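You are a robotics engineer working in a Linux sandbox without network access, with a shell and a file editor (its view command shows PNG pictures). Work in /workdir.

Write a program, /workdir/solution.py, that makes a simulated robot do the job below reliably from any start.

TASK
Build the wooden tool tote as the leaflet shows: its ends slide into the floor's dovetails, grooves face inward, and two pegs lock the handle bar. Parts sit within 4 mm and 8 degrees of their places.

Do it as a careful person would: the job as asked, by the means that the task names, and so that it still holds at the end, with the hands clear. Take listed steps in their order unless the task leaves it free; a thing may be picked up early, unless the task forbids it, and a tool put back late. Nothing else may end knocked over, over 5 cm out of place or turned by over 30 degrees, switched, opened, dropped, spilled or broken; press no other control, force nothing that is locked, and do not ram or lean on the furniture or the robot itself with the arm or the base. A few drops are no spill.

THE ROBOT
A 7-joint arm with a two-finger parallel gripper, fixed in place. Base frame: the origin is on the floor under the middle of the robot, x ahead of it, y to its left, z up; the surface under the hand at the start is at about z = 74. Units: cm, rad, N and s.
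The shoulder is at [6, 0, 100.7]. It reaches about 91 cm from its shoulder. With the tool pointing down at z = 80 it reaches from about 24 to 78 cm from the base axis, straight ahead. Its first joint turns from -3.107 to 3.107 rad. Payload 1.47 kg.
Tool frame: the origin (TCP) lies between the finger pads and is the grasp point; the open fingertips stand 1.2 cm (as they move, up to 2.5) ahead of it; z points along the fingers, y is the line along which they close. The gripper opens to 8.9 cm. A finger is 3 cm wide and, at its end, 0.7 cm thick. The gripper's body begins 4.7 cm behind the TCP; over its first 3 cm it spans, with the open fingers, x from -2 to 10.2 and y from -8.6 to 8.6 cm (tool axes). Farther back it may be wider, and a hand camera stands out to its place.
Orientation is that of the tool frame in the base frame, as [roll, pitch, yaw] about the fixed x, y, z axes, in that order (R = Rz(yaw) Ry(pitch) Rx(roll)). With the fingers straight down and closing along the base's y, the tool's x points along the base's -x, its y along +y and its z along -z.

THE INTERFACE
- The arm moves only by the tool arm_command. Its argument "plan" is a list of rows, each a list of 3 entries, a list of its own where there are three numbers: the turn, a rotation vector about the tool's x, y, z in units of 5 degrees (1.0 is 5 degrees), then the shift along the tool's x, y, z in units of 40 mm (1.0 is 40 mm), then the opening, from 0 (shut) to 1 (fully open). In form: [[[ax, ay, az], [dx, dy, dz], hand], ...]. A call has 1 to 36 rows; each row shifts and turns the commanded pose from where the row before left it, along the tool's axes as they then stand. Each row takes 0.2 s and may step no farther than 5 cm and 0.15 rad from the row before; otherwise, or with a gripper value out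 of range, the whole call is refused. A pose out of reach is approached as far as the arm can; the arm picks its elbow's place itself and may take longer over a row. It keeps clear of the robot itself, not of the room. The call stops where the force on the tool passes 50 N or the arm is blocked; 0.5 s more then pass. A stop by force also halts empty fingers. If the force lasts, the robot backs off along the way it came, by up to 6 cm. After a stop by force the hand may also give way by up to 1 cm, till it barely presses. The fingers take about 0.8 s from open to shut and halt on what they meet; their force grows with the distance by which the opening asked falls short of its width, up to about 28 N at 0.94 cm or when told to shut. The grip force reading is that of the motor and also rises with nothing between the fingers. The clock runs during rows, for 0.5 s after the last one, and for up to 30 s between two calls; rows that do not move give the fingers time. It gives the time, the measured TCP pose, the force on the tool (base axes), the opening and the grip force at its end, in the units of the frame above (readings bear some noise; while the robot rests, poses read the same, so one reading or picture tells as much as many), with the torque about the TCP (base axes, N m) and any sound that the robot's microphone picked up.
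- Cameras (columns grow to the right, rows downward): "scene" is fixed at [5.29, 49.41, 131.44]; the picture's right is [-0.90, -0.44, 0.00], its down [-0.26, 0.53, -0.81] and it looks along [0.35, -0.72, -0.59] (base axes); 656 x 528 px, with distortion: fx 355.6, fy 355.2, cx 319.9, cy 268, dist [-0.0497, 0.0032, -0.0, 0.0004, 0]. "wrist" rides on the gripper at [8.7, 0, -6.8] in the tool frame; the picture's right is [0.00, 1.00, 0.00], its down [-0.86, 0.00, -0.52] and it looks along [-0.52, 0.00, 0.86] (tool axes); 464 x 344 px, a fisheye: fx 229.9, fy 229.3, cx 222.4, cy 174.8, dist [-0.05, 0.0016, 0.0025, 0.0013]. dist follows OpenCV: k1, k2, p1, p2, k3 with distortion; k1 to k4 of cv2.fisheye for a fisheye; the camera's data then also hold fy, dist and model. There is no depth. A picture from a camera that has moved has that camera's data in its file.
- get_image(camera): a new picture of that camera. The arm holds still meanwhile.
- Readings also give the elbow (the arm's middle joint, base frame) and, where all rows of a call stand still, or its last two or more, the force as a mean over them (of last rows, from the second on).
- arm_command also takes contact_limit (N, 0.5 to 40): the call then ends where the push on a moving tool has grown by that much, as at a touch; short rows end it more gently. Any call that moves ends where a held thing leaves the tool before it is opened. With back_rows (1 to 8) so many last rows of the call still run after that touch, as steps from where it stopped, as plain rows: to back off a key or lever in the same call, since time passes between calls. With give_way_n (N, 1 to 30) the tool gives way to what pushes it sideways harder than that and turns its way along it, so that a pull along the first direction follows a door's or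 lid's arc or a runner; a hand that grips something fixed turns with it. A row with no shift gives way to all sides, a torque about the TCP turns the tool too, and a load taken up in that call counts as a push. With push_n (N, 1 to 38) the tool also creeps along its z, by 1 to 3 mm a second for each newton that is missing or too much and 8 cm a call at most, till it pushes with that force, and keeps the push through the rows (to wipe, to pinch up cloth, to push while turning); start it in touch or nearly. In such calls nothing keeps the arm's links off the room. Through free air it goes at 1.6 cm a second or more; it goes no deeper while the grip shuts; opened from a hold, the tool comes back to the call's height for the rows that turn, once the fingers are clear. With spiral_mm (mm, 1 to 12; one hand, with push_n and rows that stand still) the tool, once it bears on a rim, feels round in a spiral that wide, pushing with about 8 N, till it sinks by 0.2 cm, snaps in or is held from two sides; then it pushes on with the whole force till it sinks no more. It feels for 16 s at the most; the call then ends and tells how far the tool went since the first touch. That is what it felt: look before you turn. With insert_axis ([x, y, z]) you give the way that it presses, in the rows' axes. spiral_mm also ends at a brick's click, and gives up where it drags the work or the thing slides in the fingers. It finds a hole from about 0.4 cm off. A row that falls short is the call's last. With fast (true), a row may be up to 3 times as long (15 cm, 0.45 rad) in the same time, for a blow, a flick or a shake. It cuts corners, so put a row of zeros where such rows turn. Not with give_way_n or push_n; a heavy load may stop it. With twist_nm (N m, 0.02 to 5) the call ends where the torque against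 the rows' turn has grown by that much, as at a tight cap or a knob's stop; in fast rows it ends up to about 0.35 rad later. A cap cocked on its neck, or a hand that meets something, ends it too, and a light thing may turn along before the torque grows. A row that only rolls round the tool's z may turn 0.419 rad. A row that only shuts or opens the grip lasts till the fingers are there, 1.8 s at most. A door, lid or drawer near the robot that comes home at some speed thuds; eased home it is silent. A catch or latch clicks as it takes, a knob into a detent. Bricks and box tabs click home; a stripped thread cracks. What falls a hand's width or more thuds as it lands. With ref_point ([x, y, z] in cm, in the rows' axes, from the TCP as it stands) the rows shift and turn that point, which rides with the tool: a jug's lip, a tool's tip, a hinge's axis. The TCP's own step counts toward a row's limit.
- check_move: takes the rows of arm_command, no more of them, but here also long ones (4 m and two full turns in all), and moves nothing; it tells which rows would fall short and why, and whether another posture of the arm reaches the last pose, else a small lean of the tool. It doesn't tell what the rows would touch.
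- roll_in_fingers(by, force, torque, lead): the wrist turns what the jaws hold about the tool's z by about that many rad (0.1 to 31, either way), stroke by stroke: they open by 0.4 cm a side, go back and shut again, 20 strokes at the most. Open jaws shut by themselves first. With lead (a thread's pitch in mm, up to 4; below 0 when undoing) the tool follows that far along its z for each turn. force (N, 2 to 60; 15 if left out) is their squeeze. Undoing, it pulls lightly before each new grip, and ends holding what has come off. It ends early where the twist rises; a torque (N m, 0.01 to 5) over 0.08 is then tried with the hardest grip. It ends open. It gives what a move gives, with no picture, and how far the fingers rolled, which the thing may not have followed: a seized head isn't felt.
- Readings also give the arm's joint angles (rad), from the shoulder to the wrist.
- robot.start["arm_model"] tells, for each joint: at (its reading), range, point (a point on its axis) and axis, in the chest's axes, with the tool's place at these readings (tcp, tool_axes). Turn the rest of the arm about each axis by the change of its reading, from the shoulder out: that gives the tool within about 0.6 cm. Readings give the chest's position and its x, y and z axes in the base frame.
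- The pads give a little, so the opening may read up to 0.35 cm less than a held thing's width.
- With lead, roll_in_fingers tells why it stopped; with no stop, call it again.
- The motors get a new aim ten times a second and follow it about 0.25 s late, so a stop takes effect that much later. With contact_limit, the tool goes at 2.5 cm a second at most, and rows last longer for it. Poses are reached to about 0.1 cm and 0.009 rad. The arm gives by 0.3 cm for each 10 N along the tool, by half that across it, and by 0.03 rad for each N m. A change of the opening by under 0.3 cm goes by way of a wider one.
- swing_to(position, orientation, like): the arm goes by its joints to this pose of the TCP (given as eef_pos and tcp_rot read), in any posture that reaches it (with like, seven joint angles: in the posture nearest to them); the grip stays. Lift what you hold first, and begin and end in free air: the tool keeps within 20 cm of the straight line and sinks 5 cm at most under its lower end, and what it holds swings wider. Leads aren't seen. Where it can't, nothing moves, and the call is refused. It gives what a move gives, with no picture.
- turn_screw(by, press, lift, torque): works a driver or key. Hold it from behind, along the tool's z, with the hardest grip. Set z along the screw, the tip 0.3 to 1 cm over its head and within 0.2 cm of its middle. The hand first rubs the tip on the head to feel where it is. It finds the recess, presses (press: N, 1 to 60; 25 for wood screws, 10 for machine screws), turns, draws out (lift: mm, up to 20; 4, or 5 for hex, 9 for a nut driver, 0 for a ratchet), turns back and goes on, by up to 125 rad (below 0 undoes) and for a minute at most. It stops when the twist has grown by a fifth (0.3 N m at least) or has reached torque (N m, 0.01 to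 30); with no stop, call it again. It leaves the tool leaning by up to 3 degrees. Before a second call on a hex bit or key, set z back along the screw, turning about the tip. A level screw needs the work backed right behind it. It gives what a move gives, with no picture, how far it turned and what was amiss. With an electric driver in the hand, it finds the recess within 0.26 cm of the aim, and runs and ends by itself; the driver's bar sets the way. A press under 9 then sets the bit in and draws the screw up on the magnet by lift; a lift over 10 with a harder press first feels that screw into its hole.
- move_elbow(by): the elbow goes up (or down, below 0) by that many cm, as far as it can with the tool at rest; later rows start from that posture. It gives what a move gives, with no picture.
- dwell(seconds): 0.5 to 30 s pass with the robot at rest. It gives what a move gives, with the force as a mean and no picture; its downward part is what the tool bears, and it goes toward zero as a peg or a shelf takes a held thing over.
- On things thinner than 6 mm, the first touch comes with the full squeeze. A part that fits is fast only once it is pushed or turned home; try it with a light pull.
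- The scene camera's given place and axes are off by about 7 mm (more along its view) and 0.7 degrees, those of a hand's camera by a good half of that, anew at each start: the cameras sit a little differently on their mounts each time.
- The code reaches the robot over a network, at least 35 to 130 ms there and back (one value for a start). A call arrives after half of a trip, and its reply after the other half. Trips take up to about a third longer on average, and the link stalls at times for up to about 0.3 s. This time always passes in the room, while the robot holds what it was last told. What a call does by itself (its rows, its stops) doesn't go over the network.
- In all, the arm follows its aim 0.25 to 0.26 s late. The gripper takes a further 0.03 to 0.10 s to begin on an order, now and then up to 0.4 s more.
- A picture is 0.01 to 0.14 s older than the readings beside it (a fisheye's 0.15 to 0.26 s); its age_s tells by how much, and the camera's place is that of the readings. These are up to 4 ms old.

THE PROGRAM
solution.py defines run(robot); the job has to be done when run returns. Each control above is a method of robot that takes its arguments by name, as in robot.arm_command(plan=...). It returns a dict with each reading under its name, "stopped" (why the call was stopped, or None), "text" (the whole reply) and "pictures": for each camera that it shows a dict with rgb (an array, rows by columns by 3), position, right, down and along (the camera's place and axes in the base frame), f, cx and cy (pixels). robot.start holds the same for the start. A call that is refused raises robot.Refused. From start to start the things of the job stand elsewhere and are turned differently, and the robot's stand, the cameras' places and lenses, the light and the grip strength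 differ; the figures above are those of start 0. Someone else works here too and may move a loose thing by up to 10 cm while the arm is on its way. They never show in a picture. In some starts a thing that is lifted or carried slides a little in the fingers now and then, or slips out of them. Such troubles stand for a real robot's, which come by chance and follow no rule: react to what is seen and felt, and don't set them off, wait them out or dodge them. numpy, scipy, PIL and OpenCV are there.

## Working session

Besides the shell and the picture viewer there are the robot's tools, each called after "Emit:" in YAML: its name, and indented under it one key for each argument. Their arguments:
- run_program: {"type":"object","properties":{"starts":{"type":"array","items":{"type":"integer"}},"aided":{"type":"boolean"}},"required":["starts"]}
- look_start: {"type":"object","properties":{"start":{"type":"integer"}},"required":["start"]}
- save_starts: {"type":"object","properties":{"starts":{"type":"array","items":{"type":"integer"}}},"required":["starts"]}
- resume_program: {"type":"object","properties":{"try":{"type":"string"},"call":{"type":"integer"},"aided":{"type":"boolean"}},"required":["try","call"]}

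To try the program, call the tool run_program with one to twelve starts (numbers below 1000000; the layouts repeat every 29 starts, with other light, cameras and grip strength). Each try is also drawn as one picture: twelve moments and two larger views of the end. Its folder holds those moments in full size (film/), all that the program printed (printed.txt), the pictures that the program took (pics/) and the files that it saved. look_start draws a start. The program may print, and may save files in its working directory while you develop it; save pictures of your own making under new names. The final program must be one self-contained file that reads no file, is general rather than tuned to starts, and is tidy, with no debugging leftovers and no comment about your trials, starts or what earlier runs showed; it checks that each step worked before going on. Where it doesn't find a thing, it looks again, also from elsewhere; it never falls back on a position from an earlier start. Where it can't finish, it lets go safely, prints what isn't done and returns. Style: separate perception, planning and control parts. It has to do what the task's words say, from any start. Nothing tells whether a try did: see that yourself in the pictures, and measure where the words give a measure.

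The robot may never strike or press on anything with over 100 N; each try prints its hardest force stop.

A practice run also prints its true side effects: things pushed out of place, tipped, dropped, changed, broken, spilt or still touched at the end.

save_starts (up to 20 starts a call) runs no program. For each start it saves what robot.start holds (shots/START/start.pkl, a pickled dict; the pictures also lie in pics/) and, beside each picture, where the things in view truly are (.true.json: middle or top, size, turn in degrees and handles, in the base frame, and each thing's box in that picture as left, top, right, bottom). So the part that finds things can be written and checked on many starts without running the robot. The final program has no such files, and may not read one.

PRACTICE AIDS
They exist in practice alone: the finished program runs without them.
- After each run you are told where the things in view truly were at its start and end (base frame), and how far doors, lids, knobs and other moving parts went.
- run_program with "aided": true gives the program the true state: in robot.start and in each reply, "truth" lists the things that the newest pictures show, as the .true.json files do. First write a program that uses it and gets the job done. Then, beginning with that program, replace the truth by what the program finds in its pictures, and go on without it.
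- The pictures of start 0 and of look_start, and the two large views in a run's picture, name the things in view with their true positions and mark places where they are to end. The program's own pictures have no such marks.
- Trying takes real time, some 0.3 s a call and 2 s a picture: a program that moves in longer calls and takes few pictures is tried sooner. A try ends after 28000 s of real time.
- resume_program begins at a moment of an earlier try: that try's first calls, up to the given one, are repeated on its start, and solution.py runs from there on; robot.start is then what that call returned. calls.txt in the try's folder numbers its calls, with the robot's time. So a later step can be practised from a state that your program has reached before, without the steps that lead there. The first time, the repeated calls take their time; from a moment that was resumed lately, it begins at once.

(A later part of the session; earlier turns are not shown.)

Emit:
run_program:
  starts: [215,216,217,218,219,220,221,222,223,226,227,207]
  aided: false

```text
start 215: the program ran to its end; ended at 789 s after 285 calls; force stops 0; side effects: none; picture: runs/037_start215/film.png
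truly, at the start (base frame, cm): tote end middle [8.8, 51.3, 82.4], turned -45.0 degrees; tote side middle [38.2, 14.1, 78.8], turned -45.0 degrees; oak peg middle [49.9, 28.6, 78.1], turned -45.0 degrees; tote end middle [4.0, 56.1, 82.4], turned 135.0 degrees; tote side middle [42.6, 18.5, 78.8], turned 135.0 degrees; oak peg middle [54.1, 24.4, 78.1], turned -45.0 degrees; tote divider middle [-0.7, 60.8, 78.0], turned -45.0 degrees; tote divider middle [18.0, 64.0, 78.0], turned -45.0 degrees; tote divider middle [12.7, 69.3, 78.0], turned -45.0 degrees; oak handle bar middle [17.9, 33.3, 76.2], turned -29.0 degrees; tote floor middle [27.9, 42.1, 76.1], turned -45.0 degrees; tote board middle [27.9, 42.1, 75.8], turned -45.0 degrees
truly, at the end (base frame, cm): tote end middle [36.2, 34.0, 83.4], turned -45.0 degrees; tote side middle [24.0, 38.2, 79.1], turned -45.0 degrees; oak peg middle [37.1, 33.1, 88.2], turned -45.0 degrees; tote end middle [19.8, 50.3, 83.4], turned 135.0 degrees; tote side middle [32.0, 46.2, 79.1], turned 135.0 degrees; oak peg middle [18.9, 51.3, 88.2], turned -45.0 degrees; tote divider middle [24.1, 46.0, 79.8], turned -45.0 degrees; tote divider middle [31.9, 38.2, 79.8], turned -45.0 degrees; tote divider middle [28.0, 42.1, 79.8], turned -45.0 degrees; oak handle bar middle [27.9, 42.2, 87.9], turned -45.0 degrees; tote floor middle [28.0, 42.1, 76.1], turned -45.0 degrees; tote board middle [27.9, 42.1, 75.8], turned -45.0 degrees; tote leaflet middle [51.3, 60.3, 87.3], turned -44.0 degrees
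** search#21 handle bar True mid [ -0.907 -13.348   1.   ] up [-0.  0.  1.] head -164 s0.96 b692  33s
Trouble with the second side: it slipped in the fingers.
Trouble with the second side: the arm was stopped (stopped in row 1: the held thing left the tool; the commanded pose is now the m
** search#72 second side True mid [ 27.63  -12.525   3.6  ] up [ 0. -0.  1.] head 0 s0.93 b205  14s
The tote is built.

start 216: the program ran to its end; ended at 689 s after 251 calls; force stops 0; side effects: none; picture: runs/037_start216/film.png
truly, at the start (base frame, cm): tote end middle [19.4, 47.7, 82.4], turned -45.0 degrees; tote side middle [48.8, 10.6, 78.8], turned -45.0 degrees; oak peg middle [60.5, 25.1, 78.1], turned -45.0 degrees; tote end middle [14.6, 52.5, 82.4], turned 135.0 degrees; tote side middle [53.2, 15.0, 78.8], turned 135.0 degrees; oak peg middle [64.7, 20.9, 78.1], turned -45.0 degrees; tote divider middle [9.9, 57.3, 78.0], turned -45.0 degrees; tote divider middle [28.6, 60.5, 78.0], turned -45.0 degrees; tote divider middle [23.3, 65.8, 78.0], turned -45.0 degrees; oak handle bar middle [46.9, 46.9, 77.4], turned -45.0 degrees; tote floor middle [38.5, 38.5, 76.1], turned -45.0 degrees; tote board middle [38.5, 38.5, 75.8], turned -45.0 degrees
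truly, at the end (base frame, cm): tote end middle [46.7, 30.3, 83.4], turned -45.0 degrees; tote side middle [34.5, 34.5, 79.1], turned -45.0 degrees; oak peg middle [47.5, 29.4, 88.2], turned -45.0 degrees; tote end middle [30.4, 46.7, 83.4], turned 135.0 degrees; tote side middle [42.6, 42.5, 79.1], turned 135.0 degrees; oak peg middle [29.5, 47.5, 88.2], turned -45.0 degrees; tote divider middle [34.7, 42.4, 79.8], turned -45.0 degrees; tote divider middle [42.5, 34.7, 79.8], turned -45.0 degrees; tote divider middle [38.6, 38.6, 79.8], turned -45.0 degrees; oak handle bar middle [38.5, 38.4, 87.9], turned -45.0 degrees; tote floor middle [38.6, 38.6, 76.1], turned -45.0 degrees; tote board middle [38.5, 38.5, 75.8], turned -45.0 degrees; tote leaflet middle [61.8, 54.4, 87.3], turned -46.0 degrees
The tote is built.

start 217: the program ran to its end; ended at 970 s after 368 calls; force stops 0; side effects: none; picture: runs/037_start217/film.png
truly, at the start (base frame, cm): tote end middle [15.9, 51.3, 82.4], turned -45.0 degrees; tote side middle [45.3, 14.1, 78.8], turned -45.0 degrees; oak peg middle [56.9, 28.6, 78.1], turned -45.0 degrees; tote end middle [11.1, 56.1, 82.4], turned 135.0 degrees; tote side middle [49.6, 18.5, 78.8], turned 135.0 degrees; oak peg middle [61.2, 24.4, 78.1], turned -45.0 degrees; tote divider middle [6.4, 60.8, 78.0], turned -45.0 degrees; tote divider middle [25.1, 64.0, 78.0], turned -45.0 degrees; tote divider middle [19.8, 69.3, 78.0], turned -45.0 degrees; oak handle bar middle [43.3, 50.4, 77.4], turned -45.0 degrees; tote floor middle [35.0, 42.1, 76.1], turned -45.0 degrees; tote board middle [35.0, 42.1, 75.8], turned -45.0 degrees
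truly, at the end (base frame, cm): tote end middle [43.1, 33.9, 83.4], turned -45.0 degrees; tote side middle [31.0, 38.1, 79.1], turned -45.0 degrees; oak peg middle [44.0, 33.0, 88.2], turned -45.0 degrees; tote end middle [26.9, 50.3, 83.4], turned 135.0 degrees; tote side middle [39.0, 46.1, 79.1], turned 135.0 degrees; oak peg middle [25.9, 51.2, 88.2], turned -45.0 degrees; tote divider middle [31.2, 46.0, 79.8], turned -45.0 degrees; tote divider middle [39.0, 38.2, 79.8], turned -45.0 degrees; tote divider middle [35.1, 42.1, 79.8], turned -45.0 degrees; oak handle bar middle [34.9, 42.1, 87.9], turned -45.0 degrees; tote floor middle [35.0, 42.1, 76.1], turned -45.0 degrees; tote board middle [35.0, 42.1, 75.8], turned -45.0 degrees; tote leaflet middle [58.5, 62.1, 87.3], turned -52.0 degrees
Trouble with the second peg: it slipped in the fingers.
** search#143 second peg True mid [-18.451   6.541   1.547] up [-0.992 -0.069  0.103] head 142 s0.84 b40  14s
Trouble with the second peg: the fingers did not get hold of it.
Trouble with the second peg: the fingers did not get hold of it.
** search#160 second peg True mid [-17.513   9.03    0.58 ] up [1. 0. 0.] head -104 s0.95 b51  15s
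** search#167 second peg True mid [-17.075   9.817   0.58 ] up [ 1.  0. -0.] head -120 s0.92 b46  15s
The tote is built.

start 218: the program ran to its end; ended at 696 s after 252 calls; force stops 0; side effects: none; picture: runs/037_start218/film.png
truly, at the start (base frame, cm): tote end middle [42.5, 35.0, 82.4], turned -90.0 degrees; tote side middle [37.0, -12.0, 78.8], turned -90.0 degrees; oak peg middle [55.5, -10.0, 78.1], turned -90.0 degrees; tote end middle [42.5, 41.8, 82.4], turned 90.0 degrees; tote side middle [43.2, -12.0, 78.8], turned 90.0 degrees; oak peg middle [55.5, -16.0, 78.1], turned -90.0 degrees; tote divider middle [42.5, 48.5, 78.0], turned -90.0 degrees; tote divider middle [58.0, 37.5, 78.0], turned -90.0 degrees; tote divider middle [58.0, 45.0, 78.0], turned -90.0 degrees; oak handle bar middle [61.3, 15.0, 77.4], turned -90.0 degrees; tote floor middle [49.5, 15.0, 76.1], turned -90.0 degrees; tote board middle [49.5, 15.0, 75.8], turned -90.0 degrees
truly, at the end (base frame, cm): tote end middle [49.6, 3.5, 83.4], turned -90.0 degrees; tote side middle [43.9, 15.1, 79.1], turned -90.0 degrees; oak peg middle [49.5, 2.2, 88.2], turned -90.0 degrees; tote end middle [49.5, 26.6, 83.4], turned 90.0 degrees; tote side middle [55.2, 15.0, 79.1], turned 90.0 degrees; oak peg middle [49.6, 27.9, 88.2], turned -90.0 degrees; tote divider middle [49.5, 20.6, 79.8], turned -91.0 degrees; tote divider middle [49.5, 9.5, 79.8], turned -91.0 degrees; tote divider middle [49.5, 15.1, 79.8], turned -91.0 degrees; oak handle bar middle [49.5, 15.1, 87.9], turned -90.0 degrees; tote floor middle [49.5, 15.0, 76.1], turned -90.0 degrees; tote board middle [49.5, 15.0, 75.8], turned -90.0 degrees; tote leaflet middle [80.1, 13.4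, 87.3], turned -88.0 degrees
The tote is built.

start 219: the program ran to its end; ended at 746 s after 252 calls; force stops 0; side effects: none; picture: runs/037_start219/film.png
truly, at the start (base frame, cm): tote end middle [37.5, 25.0, 82.4], turned -90.0 degrees; tote side middle [32.0, -22.0, 78.8], turned -90.0 degrees; oak peg middle [50.5, -20.0, 78.1], turned -90.0 degrees; tote end middle [37.5, 31.8, 82.4], turned 90.0 degrees; tote side middle [38.2, -22.0, 78.8], turned 90.0 degrees; oak peg middle [50.5, -26.0, 78.1], turned -90.0 degrees; tote divider middle [37.5, 38.5, 78.0], turned -90.0 degrees; tote divider middle [53.0, 27.5, 78.0], turned -90.0 degrees; tote divider middle [53.0, 35.0, 78.0], turned -90.0 degrees; oak handle bar middle [59.3, -5.6, 76.2], turned 90.0 degrees; tote floor middle [44.5, 5.0, 76.1], turned -90.0 degrees; tote board middle [44.5, 5.0, 75.8], turned -90.0 degrees; tote leaflet middle [72.8, 4.0, 87.3], turned -93.0 degrees
truly, at the end (base frame, cm): tote end middle [44.5, -6.5, 83.4], turned -90.0 degrees; tote side middle [38.8, 5.1, 79.1], turned -90.0 degrees; oak peg middle [44.4, -7.7, 88.2], turned -90.0 degrees; tote end middle [44.5, 16.6, 83.4], turned 90.0 degrees; tote side middle [50.2, 5.1, 79.1], turned 90.0 degrees; oak peg middle [44.5, 17.9, 88.2], turned -90.0 degrees; tote divider middle [44.5, 10.6, 79.8], turned -90.0 degrees; tote divider middle [44.5, -0.4, 79.8], turned -90.0 degrees; tote divider middle [44.5, 5.1, 79.8], turned -90.0 degrees; oak handle bar middle [44.4, 5.1, 87.9], turned 90.0 degrees; tote floor middle [44.6, 5.0, 76.1], turned -90.0 degrees; tote board middle [44.5, 5.0, 75.8], turned -90.0 degrees; tote leaflet middle [72.8, 4.0, 87.3], turned -93.0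 degrees
** search#21 handle bar True mid [10.617 14.805  1.   ] up [-0. -0. -1.] head 0 s0.96 b400  29s
The tote is built.

start 220: the program ran to its end; ended at 692 s after 250 calls; force stops 0; side effects: none; picture: runs/037_start220/film.png
truly, at the start (base frame, cm): tote end middle [8.8, 58.3, 82.4], turned -45.0 degrees; tote side middle [38.2, 21.2, 78.8], turned -45.0 degrees; oak peg middle [49.9, 35.7, 78.1], turned -45.0 degrees; tote end middle [4.0, 63.1, 82.4], turned 135.0 degrees; tote side middle [42.6, 25.6, 78.8], turned 135.0 degrees; oak peg middle [54.1, 31.5, 78.1], turned -45.0 degrees; tote divider middle [-0.7, 67.9, 78.0], turned -45.0 degrees; tote divider middle [18.0, 71.1, 78.0], turned -45.0 degrees; tote divider middle [12.7, 76.4, 78.0], turned -45.0 degrees; oak handle bar middle [36.3, 57.5, 77.4], turned -45.0 degrees; tote floor middle [27.9, 49.1, 76.1], turned -45.0 degrees; tote board middle [27.9, 49.1, 75.8], turned -45.0 degrees
truly, at the end (base frame, cm): tote end middle [36.3, 41.2, 83.4], turned -45.0 degrees; tote side middle [24.0, 45.4, 79.1], turned -45.0 degrees; oak peg middle [37.2, 40.2, 88.2], turned -45.0 degrees; tote end middle [19.9, 57.5, 83.4], turned 135.0 degrees; tote side middle [32.1, 53.4, 79.1], turned 135.0 degrees; oak peg middle [19.0, 58.3, 88.2], turned -45.0 degrees; tote divider middle [24.1, 53.2, 79.8], turned -45.0 degrees; tote divider middle [31.9, 45.4, 79.8], turned -45.0 degrees; tote divider middle [28.0, 49.3, 79.8], turned -45.0 degrees; oak handle bar middle [28.0, 49.3, 87.9], turned -45.0 degrees; tote floor middle [28.0, 49.2, 76.1], turned -45.0 degrees; tote board middle [27.9, 49.1, 75.8], turned -45.0 degrees; tote leaflet middle [46.3,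 71.8, 87.3], turned -47.0 degrees
The tote is built.

start 221: the program ran to its end; ended at 710 s after 249 calls; force stops 0; side effects: none; picture: runs/037_start221/film.png
truly, at the start (base frame, cm): tote end middle [19.4, 40.7, 82.4], turned -45.0 degrees; tote side middle [48.8, 3.5, 78.8], turned -45.0 degrees; oak peg middle [60.5, 18.0, 78.1], turned -45.0 degrees; tote end middle [14.6, 45.5, 82.4], turned 135.0 degrees; tote side middle [53.2, 7.9, 78.8], turned 135.0 degrees; oak peg middle [64.7, 13.8, 78.1], turned -45.0 degrees; tote divider middle [9.9, 50.2, 78.0], turned -45.0 degrees; tote divider middle [28.6, 53.4, 78.0], turned -45.0 degrees; tote divider middle [23.3, 58.7, 78.0], turned -45.0 degrees; oak handle bar middle [46.9, 39.8, 77.4], turned -45.0 degrees; tote floor middle [38.5, 31.5, 76.1], turned -45.0 degrees; tote board middle [38.5, 31.5, 75.8], turned -45.0 degrees; tote leaflet middle [64.2, 45.8, 87.3], turned -43.0 degrees
truly, at the end (base frame, cm): tote end middle [46.8, 23.4, 83.4], turned -45.0 degrees; tote side middle [34.6, 27.6, 79.1], turned -45.0 degrees; oak peg middle [47.6, 22.4, 88.2], turned -45.0 degrees; tote end middle [30.4, 39.7, 83.4], turned 135.0 degrees; tote side middle [42.6, 35.6, 79.1], turned 135.0 degrees; oak peg middle [29.6, 40.6, 88.2], turned -45.0 degrees; tote divider middle [34.7, 35.4, 79.8], turned -45.0 degrees; tote divider middle [42.5, 27.7, 79.8], turned -45.0 degrees; tote divider middle [38.6, 31.6, 79.8], turned -45.0 degrees; oak handle bar middle [38.6, 31.5, 87.9], turned -45.0 degrees; tote floor middle [38.6, 31.5, 76.1], turned -45.0 degrees; tote board middle [38.5, 31.5, 75.8], turned -45.0 degrees; tote leaflet middle [64.2, 45.8, 87.3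], turned -43.0 degrees
The tote is built.

start 222: the program ran to its end; ended at 731 s after 252 calls; force stops 0; side effects: none; picture: runs/037_start222/film.png
truly, at the start (base frame, cm): tote end middle [19.4, 47.7, 82.4], turned -45.0 degrees; tote side middle [48.8, 10.6, 78.8], turned -45.0 degrees; oak peg middle [60.5, 25.1, 78.1], turned -45.0 degrees; tote end middle [14.6, 52.5, 82.4], turned 135.0 degrees; tote side middle [53.2, 15.0, 78.8], turned 135.0 degrees; oak peg middle [64.7, 20.9, 78.1], turned -45.0 degrees; tote divider middle [9.9, 57.3, 78.0], turned -45.0 degrees; tote divider middle [28.6, 60.5, 78.0], turned -45.0 degrees; tote divider middle [23.3, 65.8, 78.0], turned -45.0 degrees; oak handle bar middle [61.2, 36.6, 76.2], turned -46.0 degrees; tote floor middle [38.5, 38.5, 76.1], turned -45.0 degrees; tote board middle [38.5, 38.5, 75.8], turned -45.0 degrees; tote leaflet middle [61.6, 59.1, 87.3], turned -45.0 degrees
truly, at the end (base frame, cm): tote end middle [46.7, 30.5, 83.4], turned -45.0 degrees; tote side middle [34.5, 34.6, 79.1], turned -45.0 degrees; oak peg middle [47.5, 29.5, 88.2], turned -45.0 degrees; tote end middle [30.4, 46.8, 83.4], turned 135.0 degrees; tote side middle [42.5, 42.6, 79.1], turned 135.0 degrees; oak peg middle [29.4, 47.7, 88.2], turned -45.0 degrees; tote divider middle [34.7, 42.5, 79.8], turned -45.0 degrees; tote divider middle [42.4, 34.7, 79.8], turned -45.0 degrees; tote divider middle [38.6, 38.6, 79.8], turned -45.0 degrees; oak handle bar middle [38.4, 38.6, 87.9], turned -45.0 degrees; tote floor middle [38.5, 38.6, 76.1], turned -45.0 degrees; tote board middle [38.5, 38.5, 75.8], turned -45.0 degrees; tote leaflet middle [61.6, 59.1, 87.3], turned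 -45.0 degrees
** search#21 handle bar True mid [17.439 14.695  1.   ] up [-0.  0. -1.] head -1 s0.94 b232  28s
The tote is built.

start 223: the program ran to its end; ended at 817 s after 292 calls; force stops 0; side effects: none; picture: runs/037_start223/film.png
truly, at the start (base frame, cm): tote end middle [26.5, 47.7, 82.4], turned -45.0 degrees; tote side middle [55.9, 10.6, 78.8], turned -45.0 degrees; oak peg middle [67.5, 25.1, 78.1], turned -45.0 degrees; tote end middle [21.7, 52.5, 82.4], turned 135.0 degrees; tote side middle [60.2, 15.0, 78.8], turned 135.0 degrees; oak peg middle [71.8, 20.9, 78.1], turned -45.0 degrees; tote divider middle [17.0, 57.3, 78.0], turned -45.0 degrees; tote divider middle [35.7, 60.5, 78.0], turned -45.0 degrees; tote divider middle [30.4, 65.8, 78.0], turned -45.0 degrees; oak handle bar middle [36.1, 30.3, 76.2], turned -34.0 degrees
truly, at the end (base frame, cm): tote end middle [53.8, 30.6, 83.4], turned -45.0 degrees; tote side middle [41.7, 34.6, 79.1], turned -45.0 degrees; oak peg middle [54.6, 29.6, 88.2], turned -45.0 degrees; tote end middle [37.5, 46.8, 83.4], turned 135.0 degrees; tote side middle [49.7, 42.7, 79.1], turned 135.0 degrees; oak peg middle [36.5, 47.6, 88.2], turned -43.0 degrees; tote divider middle [41.8, 42.5, 79.8], turned -45.0 degrees; tote divider middle [49.6, 34.7, 79.8], turned -45.0 degrees; tote divider middle [45.7, 38.7, 79.8], turned -45.0 degrees; oak handle bar middle [45.6, 38.6, 87.9], turned -45.0 degrees; tote floor middle [45.6, 38.6, 76.1], turned -45.0 degrees; tote board middle [45.6, 38.5, 75.8], turned -45.0 degrees; tote leaflet middle [66.5, 62.3, 87.3], turned -39.0 degrees
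** search#21 handle bar True mid [ -0.902 -12.622   1.   ] up [ 0. -0.  1.] head 11 s0.97 b719  34s
Trouble with the first end: it slipped in the fingers.
** search#28 handle bar True mid [-0.069  8.56   1.   ] up [0. 0. 1.] head 0 s0.98 b212  13s
The tote is built.

start 226: the program ran to its end; ended at 717 s after 256 calls; force stops 0; side effects: none; picture: runs/037_start226/film.png
truly, at the start (base frame, cm): tote end middle [19.4, 47.7, 82.4], turned -45.0 degrees; tote side middle [48.8, 10.6, 78.8], turned -45.0 degrees; oak peg middle [60.5, 25.1, 78.1], turned -45.0 degrees; tote end middle [14.6, 52.5, 82.4], turned 135.0 degrees; tote side middle [53.2, 15.0, 78.8], turned 135.0 degrees; oak peg middle [64.7, 20.9, 78.1], turned -45.0 degrees; tote divider middle [9.9, 57.3, 78.0], turned -45.0 degrees; tote divider middle [28.6, 60.5, 78.0], turned -45.0 degrees; tote divider middle [23.3, 65.8, 78.0], turned -45.0 degrees; oak handle bar middle [46.9, 46.9, 77.4], turned -45.0 degrees; tote floor middle [38.5, 38.5, 76.1], turned -45.0 degrees; tote board middle [38.5, 38.5, 75.8], turned -45.0 degrees; tote leaflet middle [63.0, 56.1, 87.3], turned -51.0 degrees
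truly, at the end (base frame, cm): tote end middle [46.8, 30.5, 83.4], turned -45.0 degrees; tote side middle [34.6, 34.7, 79.1], turned -45.0 degrees; oak peg middle [47.7, 29.7, 88.2], turned -44.0 degrees; tote end middle [30.5, 46.8, 83.4], turned 135.0 degrees; tote side middle [42.6, 42.7, 79.1], turned 135.0 degrees; oak peg middle [29.5, 47.6, 88.2], turned -44.0 degrees; tote divider middle [34.7, 42.6, 79.8], turned -45.0 degrees; tote divider middle [42.5, 34.8, 79.8], turned -45.0 degrees; tote divider middle [38.6, 38.7, 79.8], turned -45.0 degrees; oak handle bar middle [38.6, 38.6, 87.9], turned -45.0 degrees; tote floor middle [38.6, 38.6, 76.1], turned -45.0 degrees; tote board middle [38.5, 38.5, 75.8], turned -45.0 degrees; tote leaflet middle [63.0, 56.1, 87.3], turned -51.0 degrees
The tote is built.

start 227: the program ran to its end; ended at 684 s after 250 calls; force stops 0; side effects: none; picture: runs/037_start227/film.png
truly, at the start (base frame, cm): tote end middle [23.0, 44.2, 82.4], turned -45.0 degrees; tote side middle [52.3, 7.1, 78.8], turned -45.0 degrees; oak peg middle [64.0, 21.6, 78.1], turned -45.0 degrees; tote end middle [18.2, 49.0, 82.4], turned 135.0 degrees; tote side middle [56.7, 11.5, 78.8], turned 135.0 degrees; oak peg middle [68.2, 17.3, 78.1], turned -45.0 degrees; tote divider middle [13.4, 53.7, 78.0], turned -45.0 degrees; tote divider middle [32.2, 56.9, 78.0], turned -45.0 degrees; tote divider middle [26.9, 62.2, 78.0], turned -45.0 degrees; oak handle bar middle [50.4, 43.3, 77.4], turned -45.0 degrees; tote floor middle [42.1, 35.0, 76.1], turned -45.0 degrees; tote board middle [42.1, 35.0, 75.8], turned -45.0 degrees
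truly, at the end (base frame, cm): tote end middle [50.3, 27.0, 83.4], turned -45.0 degrees; tote side middle [38.1, 31.1, 79.1], turned -45.0 degrees; oak peg middle [51.2, 26.0, 88.2], turned -45.0 degrees; tote end middle [34.0, 43.3, 83.4], turned 135.0 degrees; tote side middle [46.1, 39.2, 79.1], turned 135.0 degrees; oak peg middle [33.1, 44.0, 88.2], turned -45.0 degrees; tote divider middle [38.2, 39.0, 79.8], turned -45.0 degrees; tote divider middle [46.0, 31.2, 79.8], turned -45.0 degrees; tote divider middle [42.1, 35.1, 79.8], turned -45.0 degrees; oak handle bar middle [42.1, 35.0, 87.9], turned -45.0 degrees; tote floor middle [42.1, 35.1, 76.1], turned -45.0 degrees; tote board middle [42.1, 35.0, 75.8], turned -45.0 degrees; tote leaflet middle [64.6, 49.9, 87.3], turned -45.0 degrees
The tote is built.

start 207: the program ran to its end; ended at 726 s after 249 calls; force stops 0; side effects: none; picture: runs/037_start207/film.png
truly, at the start (base frame, cm): tote end middle [15.9, 58.3, 82.4], turned -45.0 degrees; tote side middle [45.3, 21.2, 78.8], turned -45.0 degrees; oak peg middle [56.9, 35.7, 78.1], turned -45.0 degrees; tote end middle [11.1, 63.1, 82.4], turned 135.0 degrees; tote side middle [49.6, 25.6, 78.8], turned 135.0 degrees; oak peg middle [61.2, 31.5, 78.1], turned -45.0 degrees; tote divider middle [6.4, 67.9, 78.0], turned -45.0 degrees; tote divider middle [25.1, 71.1, 78.0], turned -45.0 degrees; tote divider middle [19.8, 76.4, 78.0], turned -45.0 degrees; oak handle bar middle [43.3, 57.5, 77.4], turned -45.0 degrees; tote floor middle [35.0, 49.1, 76.1], turned -45.0 degrees; tote board middle [35.0, 49.1, 75.8], turned -45.0 degrees
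truly, at the end (base frame, cm): tote end middle [43.3, 41.1, 83.4], turned -45.0 degrees; tote side middle [31.1, 45.2, 79.1], turned -45.0 degrees; oak peg middle [44.4, 40.3, 88.2], turned -44.0 degrees; tote end middle [26.9, 57.3, 83.4], turned 135.0 degrees; tote side middle [39.0, 53.3, 79.1], turned 135.0 degrees; oak peg middle [25.9, 58.1, 88.2], turned -42.0 degrees; tote divider middle [31.1, 53.1, 79.8], turned -45.0 degrees; tote divider middle [38.9, 45.3, 79.8], turned -45.0 degrees; tote divider middle [35.0, 49.1, 79.8], turned -45.0 degrees; oak handle bar middle [35.1, 49.2, 87.9], turned -44.0 degrees; tote floor middle [35.0, 49.1, 76.1], turned -45.0 degrees; tote board middle [35.0, 49.1, 75.8], turned -45.0 degrees; tote leaflet middle [57.7, 65.9, 87.3], turned -42.0 degrees
The tote is built.
```

```bash
cd /workdir; cat dev/t_err.py; ls runs/037_start217; tail -5 runs/037_start217/printed.txt | cut -c1-200
cd dev; python3 t_err.py <<E
215 -45 36.2 34.0 24.0 38.2 37.1 33.1 19.8 50.3 32.0 46.2 18.9 51.3 24.1 46.0 31.9 38.2 28.0 42.1 27.9 42.2 28.0 42.1
216 -45 46.7 30.3 34.5 34.5 47.5 29.4 30.4 46.7 42.6 42.5 29.5 47.5 34.7 42.4 42.5 34.7 38.6 38.6 38.5 38.4 38.6 38.6
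217 -45 43.1 33.9 31.0 38.1 44.0 33.0 26.9 50.3 39.0 46.1 25.9 51.2 31.2 46.0 39.0 38.2 35.1 42.1 34.9 42.1 35.0 42.1
218 -90 49.6 3.5 43.9 15.1 49.5 2.2 49.5 26.6 55.2 15.0 49.6 27.9 49.5 20.6 49.5 9.5 49.5 15.1 49.5 15.1 49.5 15.0
219 -90 44.5 -6.5 38.8 5.1 44.4 -7.7 44.5 16.6 50.2 5.1 44.5 17.9 44.5 10.6 44.5 -0.4 44.5 5.1 44.4 5.1 44.6 5.0
220 -45 36.3 41.2 24.0 45.4 37.2 40.2 19.9 57.5 32.1 53.4 19.0 58.3 24.1 53.2 31.9 45.4 28.0 49.3 28.0 49.3 28.0 49.2
221 -45 46.8 23.4 34.6 27.6 47.6 22.4 30.4 39.7 42.6 35.6 29.6 40.6 34.7 35.4 42.5 27.7 38.6 31.6 38.6 31.5 38.6 31.5
222 -45 46.7 30.5 34.5 34.6 47.5 29.5 30.4 46.8 42.5 42.6 29.4 47.7 34.7 42.5 42.4 34.7 38.6 38.6 38.4 38.6 38.5 38.6
223 -45 53.8 30.6 41.7 34.6 54.6 29.6 37.5 46.8 49.7 42.7 36.5 47.6 41.8 42.5 49.6 34.7 45.7 38.7 45.6 38.6 45.6 38.6
226 -45 46.8 30.5 34.6 34.7 47.7 29.7 30.5 46.8 42.6 42.7 29.5 47.6 34.7 42.6 42.5 34.8 38.6 38.7 38.6 38.6 38.6 38.6
227 -45 50.3 27.0 38.1 31.1 51.2 26.0 34.0 43.3 46.1 39.2 33.1 44.0 38.2 39.0 46.0 31.2 42.1 35.1 42.1 35.0 42.1 35.1
207 -45 43.3 41.1 31.1 45.2 44.4 40.3 26.9 57.3 39.0 53.3 25.9 58.1 31.1 53.1 38.9 45.3 35.0 49.1 35.1 49.2 35.0 49.1
E
```

```text
"""Errors of the final truth (pasted rows: yaw, floor, then end side peg end side peg div div div bar) against the nominal seats."""
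import numpy as np, sys
NOM={'end':[(11.5,0),(-11.5,0)],'side':[(0,5.61),(0,-5.61)],'peg':[(12.8,0),(-12.8,0)],'div':[(0,0),(5.5,0),(-5.5,0)],'bar':[(0,0)]}
K='end side peg end side peg div div div bar'.split()
for line in sys.stdin:
    if not line.strip(): continue
    v=[float(x) for x in line.split()]; n,yaw=v[:2]; p=np.array(v[2:]).reshape(-1,2); f=p[-1]
    a=np.radians(yaw); R=np.array([[np.cos(a),np.sin(a)],[-np.sin(a),np.cos(a)]])
    e={}
    for k,q in zip(K,p): e[k]=max(e.get(k,0),min(np.linalg.norm(R@(q-f)-m) for m in NOM[k]))
    print(int(n),' '.join('%s %.2f'%x for x in e.items()),' max %.2f'%max(e.values()))
calls.txt
film
film.png
log.pkl
out.txt
pics
printed.txt
solution.py
Trouble with the second peg: the fingers did not get hold of it.
** search#160 second peg True mid [-17.513   9.03    0.58 ] up [1. 0. 0.] head -104 s0.95 b51  15s
** search#167 second peg True mid [-17.075   9.817   0.58 ] up [ 1.  0. -0.] head -120 s0.92 b46  15s
The tote is built.

215 end 0.10 side 0.14 peg 0.16 div 0.02 bar 0.14  max 0.16
216 end 0.17 side 0.19 peg 0.21 div 0.09 bar 0.22  max 0.22
217 end 0.08 side 0.05 peg 0.07 div 0.11 bar 0.10  max 0.11
218 end 0.10 side 0.10 peg 0.14 div 0.10 bar 0.10  max 0.14
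219 end 0.14 side 0.21 peg 0.22 div 0.14 bar 0.22  max 0.22
220 end 0.21 side 0.27 peg 0.16 div 0.11 bar 0.10  max 0.27
221 end 0.10 side 0.14 peg 0.07 div 0.10 bar 0.00  max 0.14
222 end 0.08 side 0.05 peg 0.07 div 0.10 bar 0.10  max 0.10
223 end 0.15 side 0.19 peg 0.07 div 0.14 bar 0.00  max 0.19
226 end 0.08 side 0.14 peg 0.16 div 0.11 bar 0.00  max 0.16
227 end 0.08 side 0.14 peg 0.16 div 0.02 bar 0.10  max 0.16
207 end 0.21 side 0.24 peg 0.43 div 0.11 bar 0.14  max 0.43
```

View /workdir/runs/037_start217/film.png

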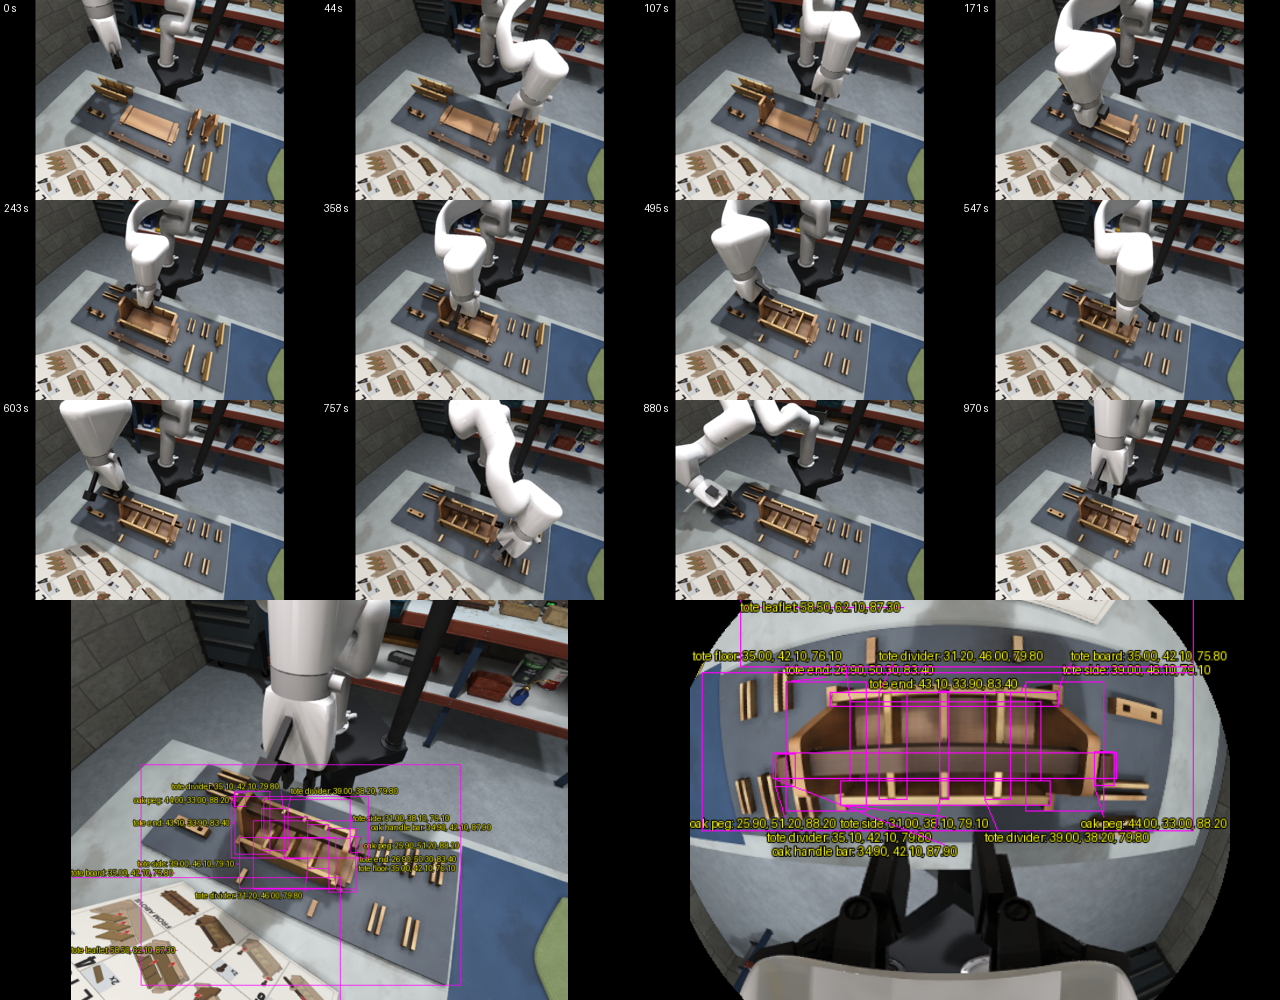

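```bash
cd /workdir; grep "review" runs/037_start207/out.txt | cut -c1-200 | tail -12; grep -n "choose" runs/037_start207/out.txt | cut -c1-170; for s in 215 216 217 218 219 220 221 222 223 226 227; do echo $s $(grep "\*\* review" runs/037_start$s/out.txt | grep -E "end|peg|bar" | sed 's/\*\* review//' | tr -s ' ' | cut -c1-60 | tr '\n' ';'); done
```

```text
      fit#140 review kit[ -0.00  -0.04  -0.01 |  -0   -0   -1] floor s0.97 fit s0.94
** review first end [0.1  0.17 0.01] 0.4
** review second end [ 0.02 -0.02  0.01] 0.4
** review first side [-0.07  0.14  0.01] 0.5
** review second side [ 0.05  0.   -0.01] 0.4
** review first divider [ 0.02  0.03 -0.01] 0.4
** review second divider [-0.    0.14 -0.  ] 0.4
** review third divider [-0.07 -0.11  0.  ] 0.5
** review handle bar [0.03 0.06 0.  ] 0.8
** review first peg [0.04 0.28 0.03] 0.1
** review second peg [ 0.1  -0.19  0.01] 0.4
22:** choose first end exact  w1.2 (-20.0 -7.0 11.6 f90 t0,-0) -> (11.5 -0.0 12.6 f90 t0,-0) checks 1 0.6s
41:** choose second end exact  w1.2 (-26.8 -7.0 11.6 f90 t0,-0) -> (-11.5 -0.0 12.6 f90 t0,-0) checks 1 0.4s
57:** choose first side exact  w1.0 (29.0 -6.3 6.7 f0 t-0,0) -> (2.0 5.7 7.1 f0 t0,-0) checks 1 1.0s
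77:** choose second side exact  w1.0 (29.0 -12.5 6.7 f-0 t-0,0) -> (2.0 -5.5 7.1 f0 t0,0) checks 1 0.5s
97:** choose first divider exact  w0.8 (-22.5 5.4 5.7 f90 t0,-30) -> (5.6 -3.1 7.6 f90 t0,-30) checks 1 0.9s
111:** choose second divider exact  w0.8 (-30.0 5.7 5.8 f90 t0,-15) -> (0.1 -2.8 7.7 f90 t-0,-15) checks 1 1.0s
126:** choose third divider exact  w0.8 (-33.5 -10.2 5.7 f90 t0,-30) -> (-5.4 -3.1 7.6 f90 t-0,-30) checks 1 0.8s
142:** choose handle bar exact  w2.0 (3.0 11.8 4.2 f180 t-0,-0) -> (14.5 0.2 14.9 f181 t-0,0) checks 1 0.7s
164:** choose handle bar exact entered w2.0 (3.5 0.1 14.0 f181 t0,-0) -> (-8.0 -0.0 14.2 f180 t-0,0) checks 1 0.6s
183:** choose first peg exact  w1.2 (25.0 6.0 6.5 f90 t-0,0) -> (12.8 0.1 18.2 f90 t-0,-0) checks 1 0.5s
199:** choose second peg exact  w1.2 (31.0 6.0 6.5 f90 t-0,0) -> (-12.8 -0.0 18.2 f90 t0,0) checks 1 0.9s
215 first end [0.04 0.08 0.01] 0.1; second end [-0.05 0.06 -0. ] 0.2; handle bar [-0.07 0.06 -0. ] 0.3; first peg [0.02 0.06 0.02] 0.1; second peg [-0.03 0.05 0. ] 0.1;
216 first end [ 0.05 -0.07 0.01] 0.1; second end [ 0.02 -0.01 0.01] 0.2; handle bar [ 0.04 -0.11 0. ] 0.2; first peg [-0.06 -0.15 0.05] 0.2; second peg [ 0.12 -0.09 -0.01] 0.1;
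217 first end [ 0.06 -0.03 -0. ] 0.1; second end [-0. 0.01 0.01] 0.1; handle bar [-0.01 -0.07 0.02] 0.2; first peg [ 0.01 -0.11 0.01] 0.1; second peg [-0.01 -0.08 0.07] 0.1;
218 first end [0.04 0.04 0.02] 0.2; second end [-0.03 -0.03 0.01] 0.2; handle bar [-0.07 -0.01 0.03] 0.1; first peg [-0.02 -0. 0.03] 0.1; second peg [0.04 0.02 0.05] 0.1;
219 first end [ 0.01 -0.06 0.02] 0.1; second end [-0.04 -0. 0.01] 0.2; handle bar [-0.01 -0.09 0.03] 0.1; first peg [-0.01 -0.11 0. ] 0.2; second peg [ 0.01 -0.1 0.07] 0.0;
220 first end [0.08 0.21 0. ] 0.2; second end [-0.04 0.18 -0.01] 0.1; handle bar [0.03 0.13 0. ] 0.1; first peg [0.01 0.16 0.01] 0.1; second peg [0.12 0.12 0.02] 0.2;
221 first end [0.07 0.15 0.02] 0.3; second end [-0.02 0.06 -0.01] 0.1; handle bar [0.02 0.04 0. ] 0.1; first peg [-0.02 -0.04 0.05] 0.1; second peg [ 0.06 0.02 -0.02] 0.1;
222 first end [-0.03 0.01 0.01] 0.2; second end [-0.09 0.01 0. ] 0.2; handle bar [-0.05 -0.07 -0. ] 0.2; first peg [-0.1 -0.12 0.02] 0.2; second peg [ 0.01 -0.03 0.01] 0.1;
223 first end [0.01 0.12 0.01] 0.3; second end [-0.1 0.07 -0. ] 0.1; handle bar [-0.01 0.01 0.01] 0.2; first peg [-0.05 -0.04 -0. ] 0.1; second peg [ 0.01 -0.06 -0. ] 0.2;
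226 first end [0.01 0.12 0.02] 0.1; second end [-0.03 0.1 0.01] 0.2; handle bar [-0.01 0.05 -0. ] 0.2; first peg [-0.1 0.09 0.03] 0.2; second peg [ 0.03 -0.07 0. ] 0.1;
227 first end [0.02 0.08 0.02] 0.1; second end [-0.05 0.1 0. ] 0.1; handle bar [0.03 0.01 0.01] 0.0; first peg [ 0.04 -0.01 0.01] 0.0; second peg [ 0.08 -0.05 0.02] 0.1;
```

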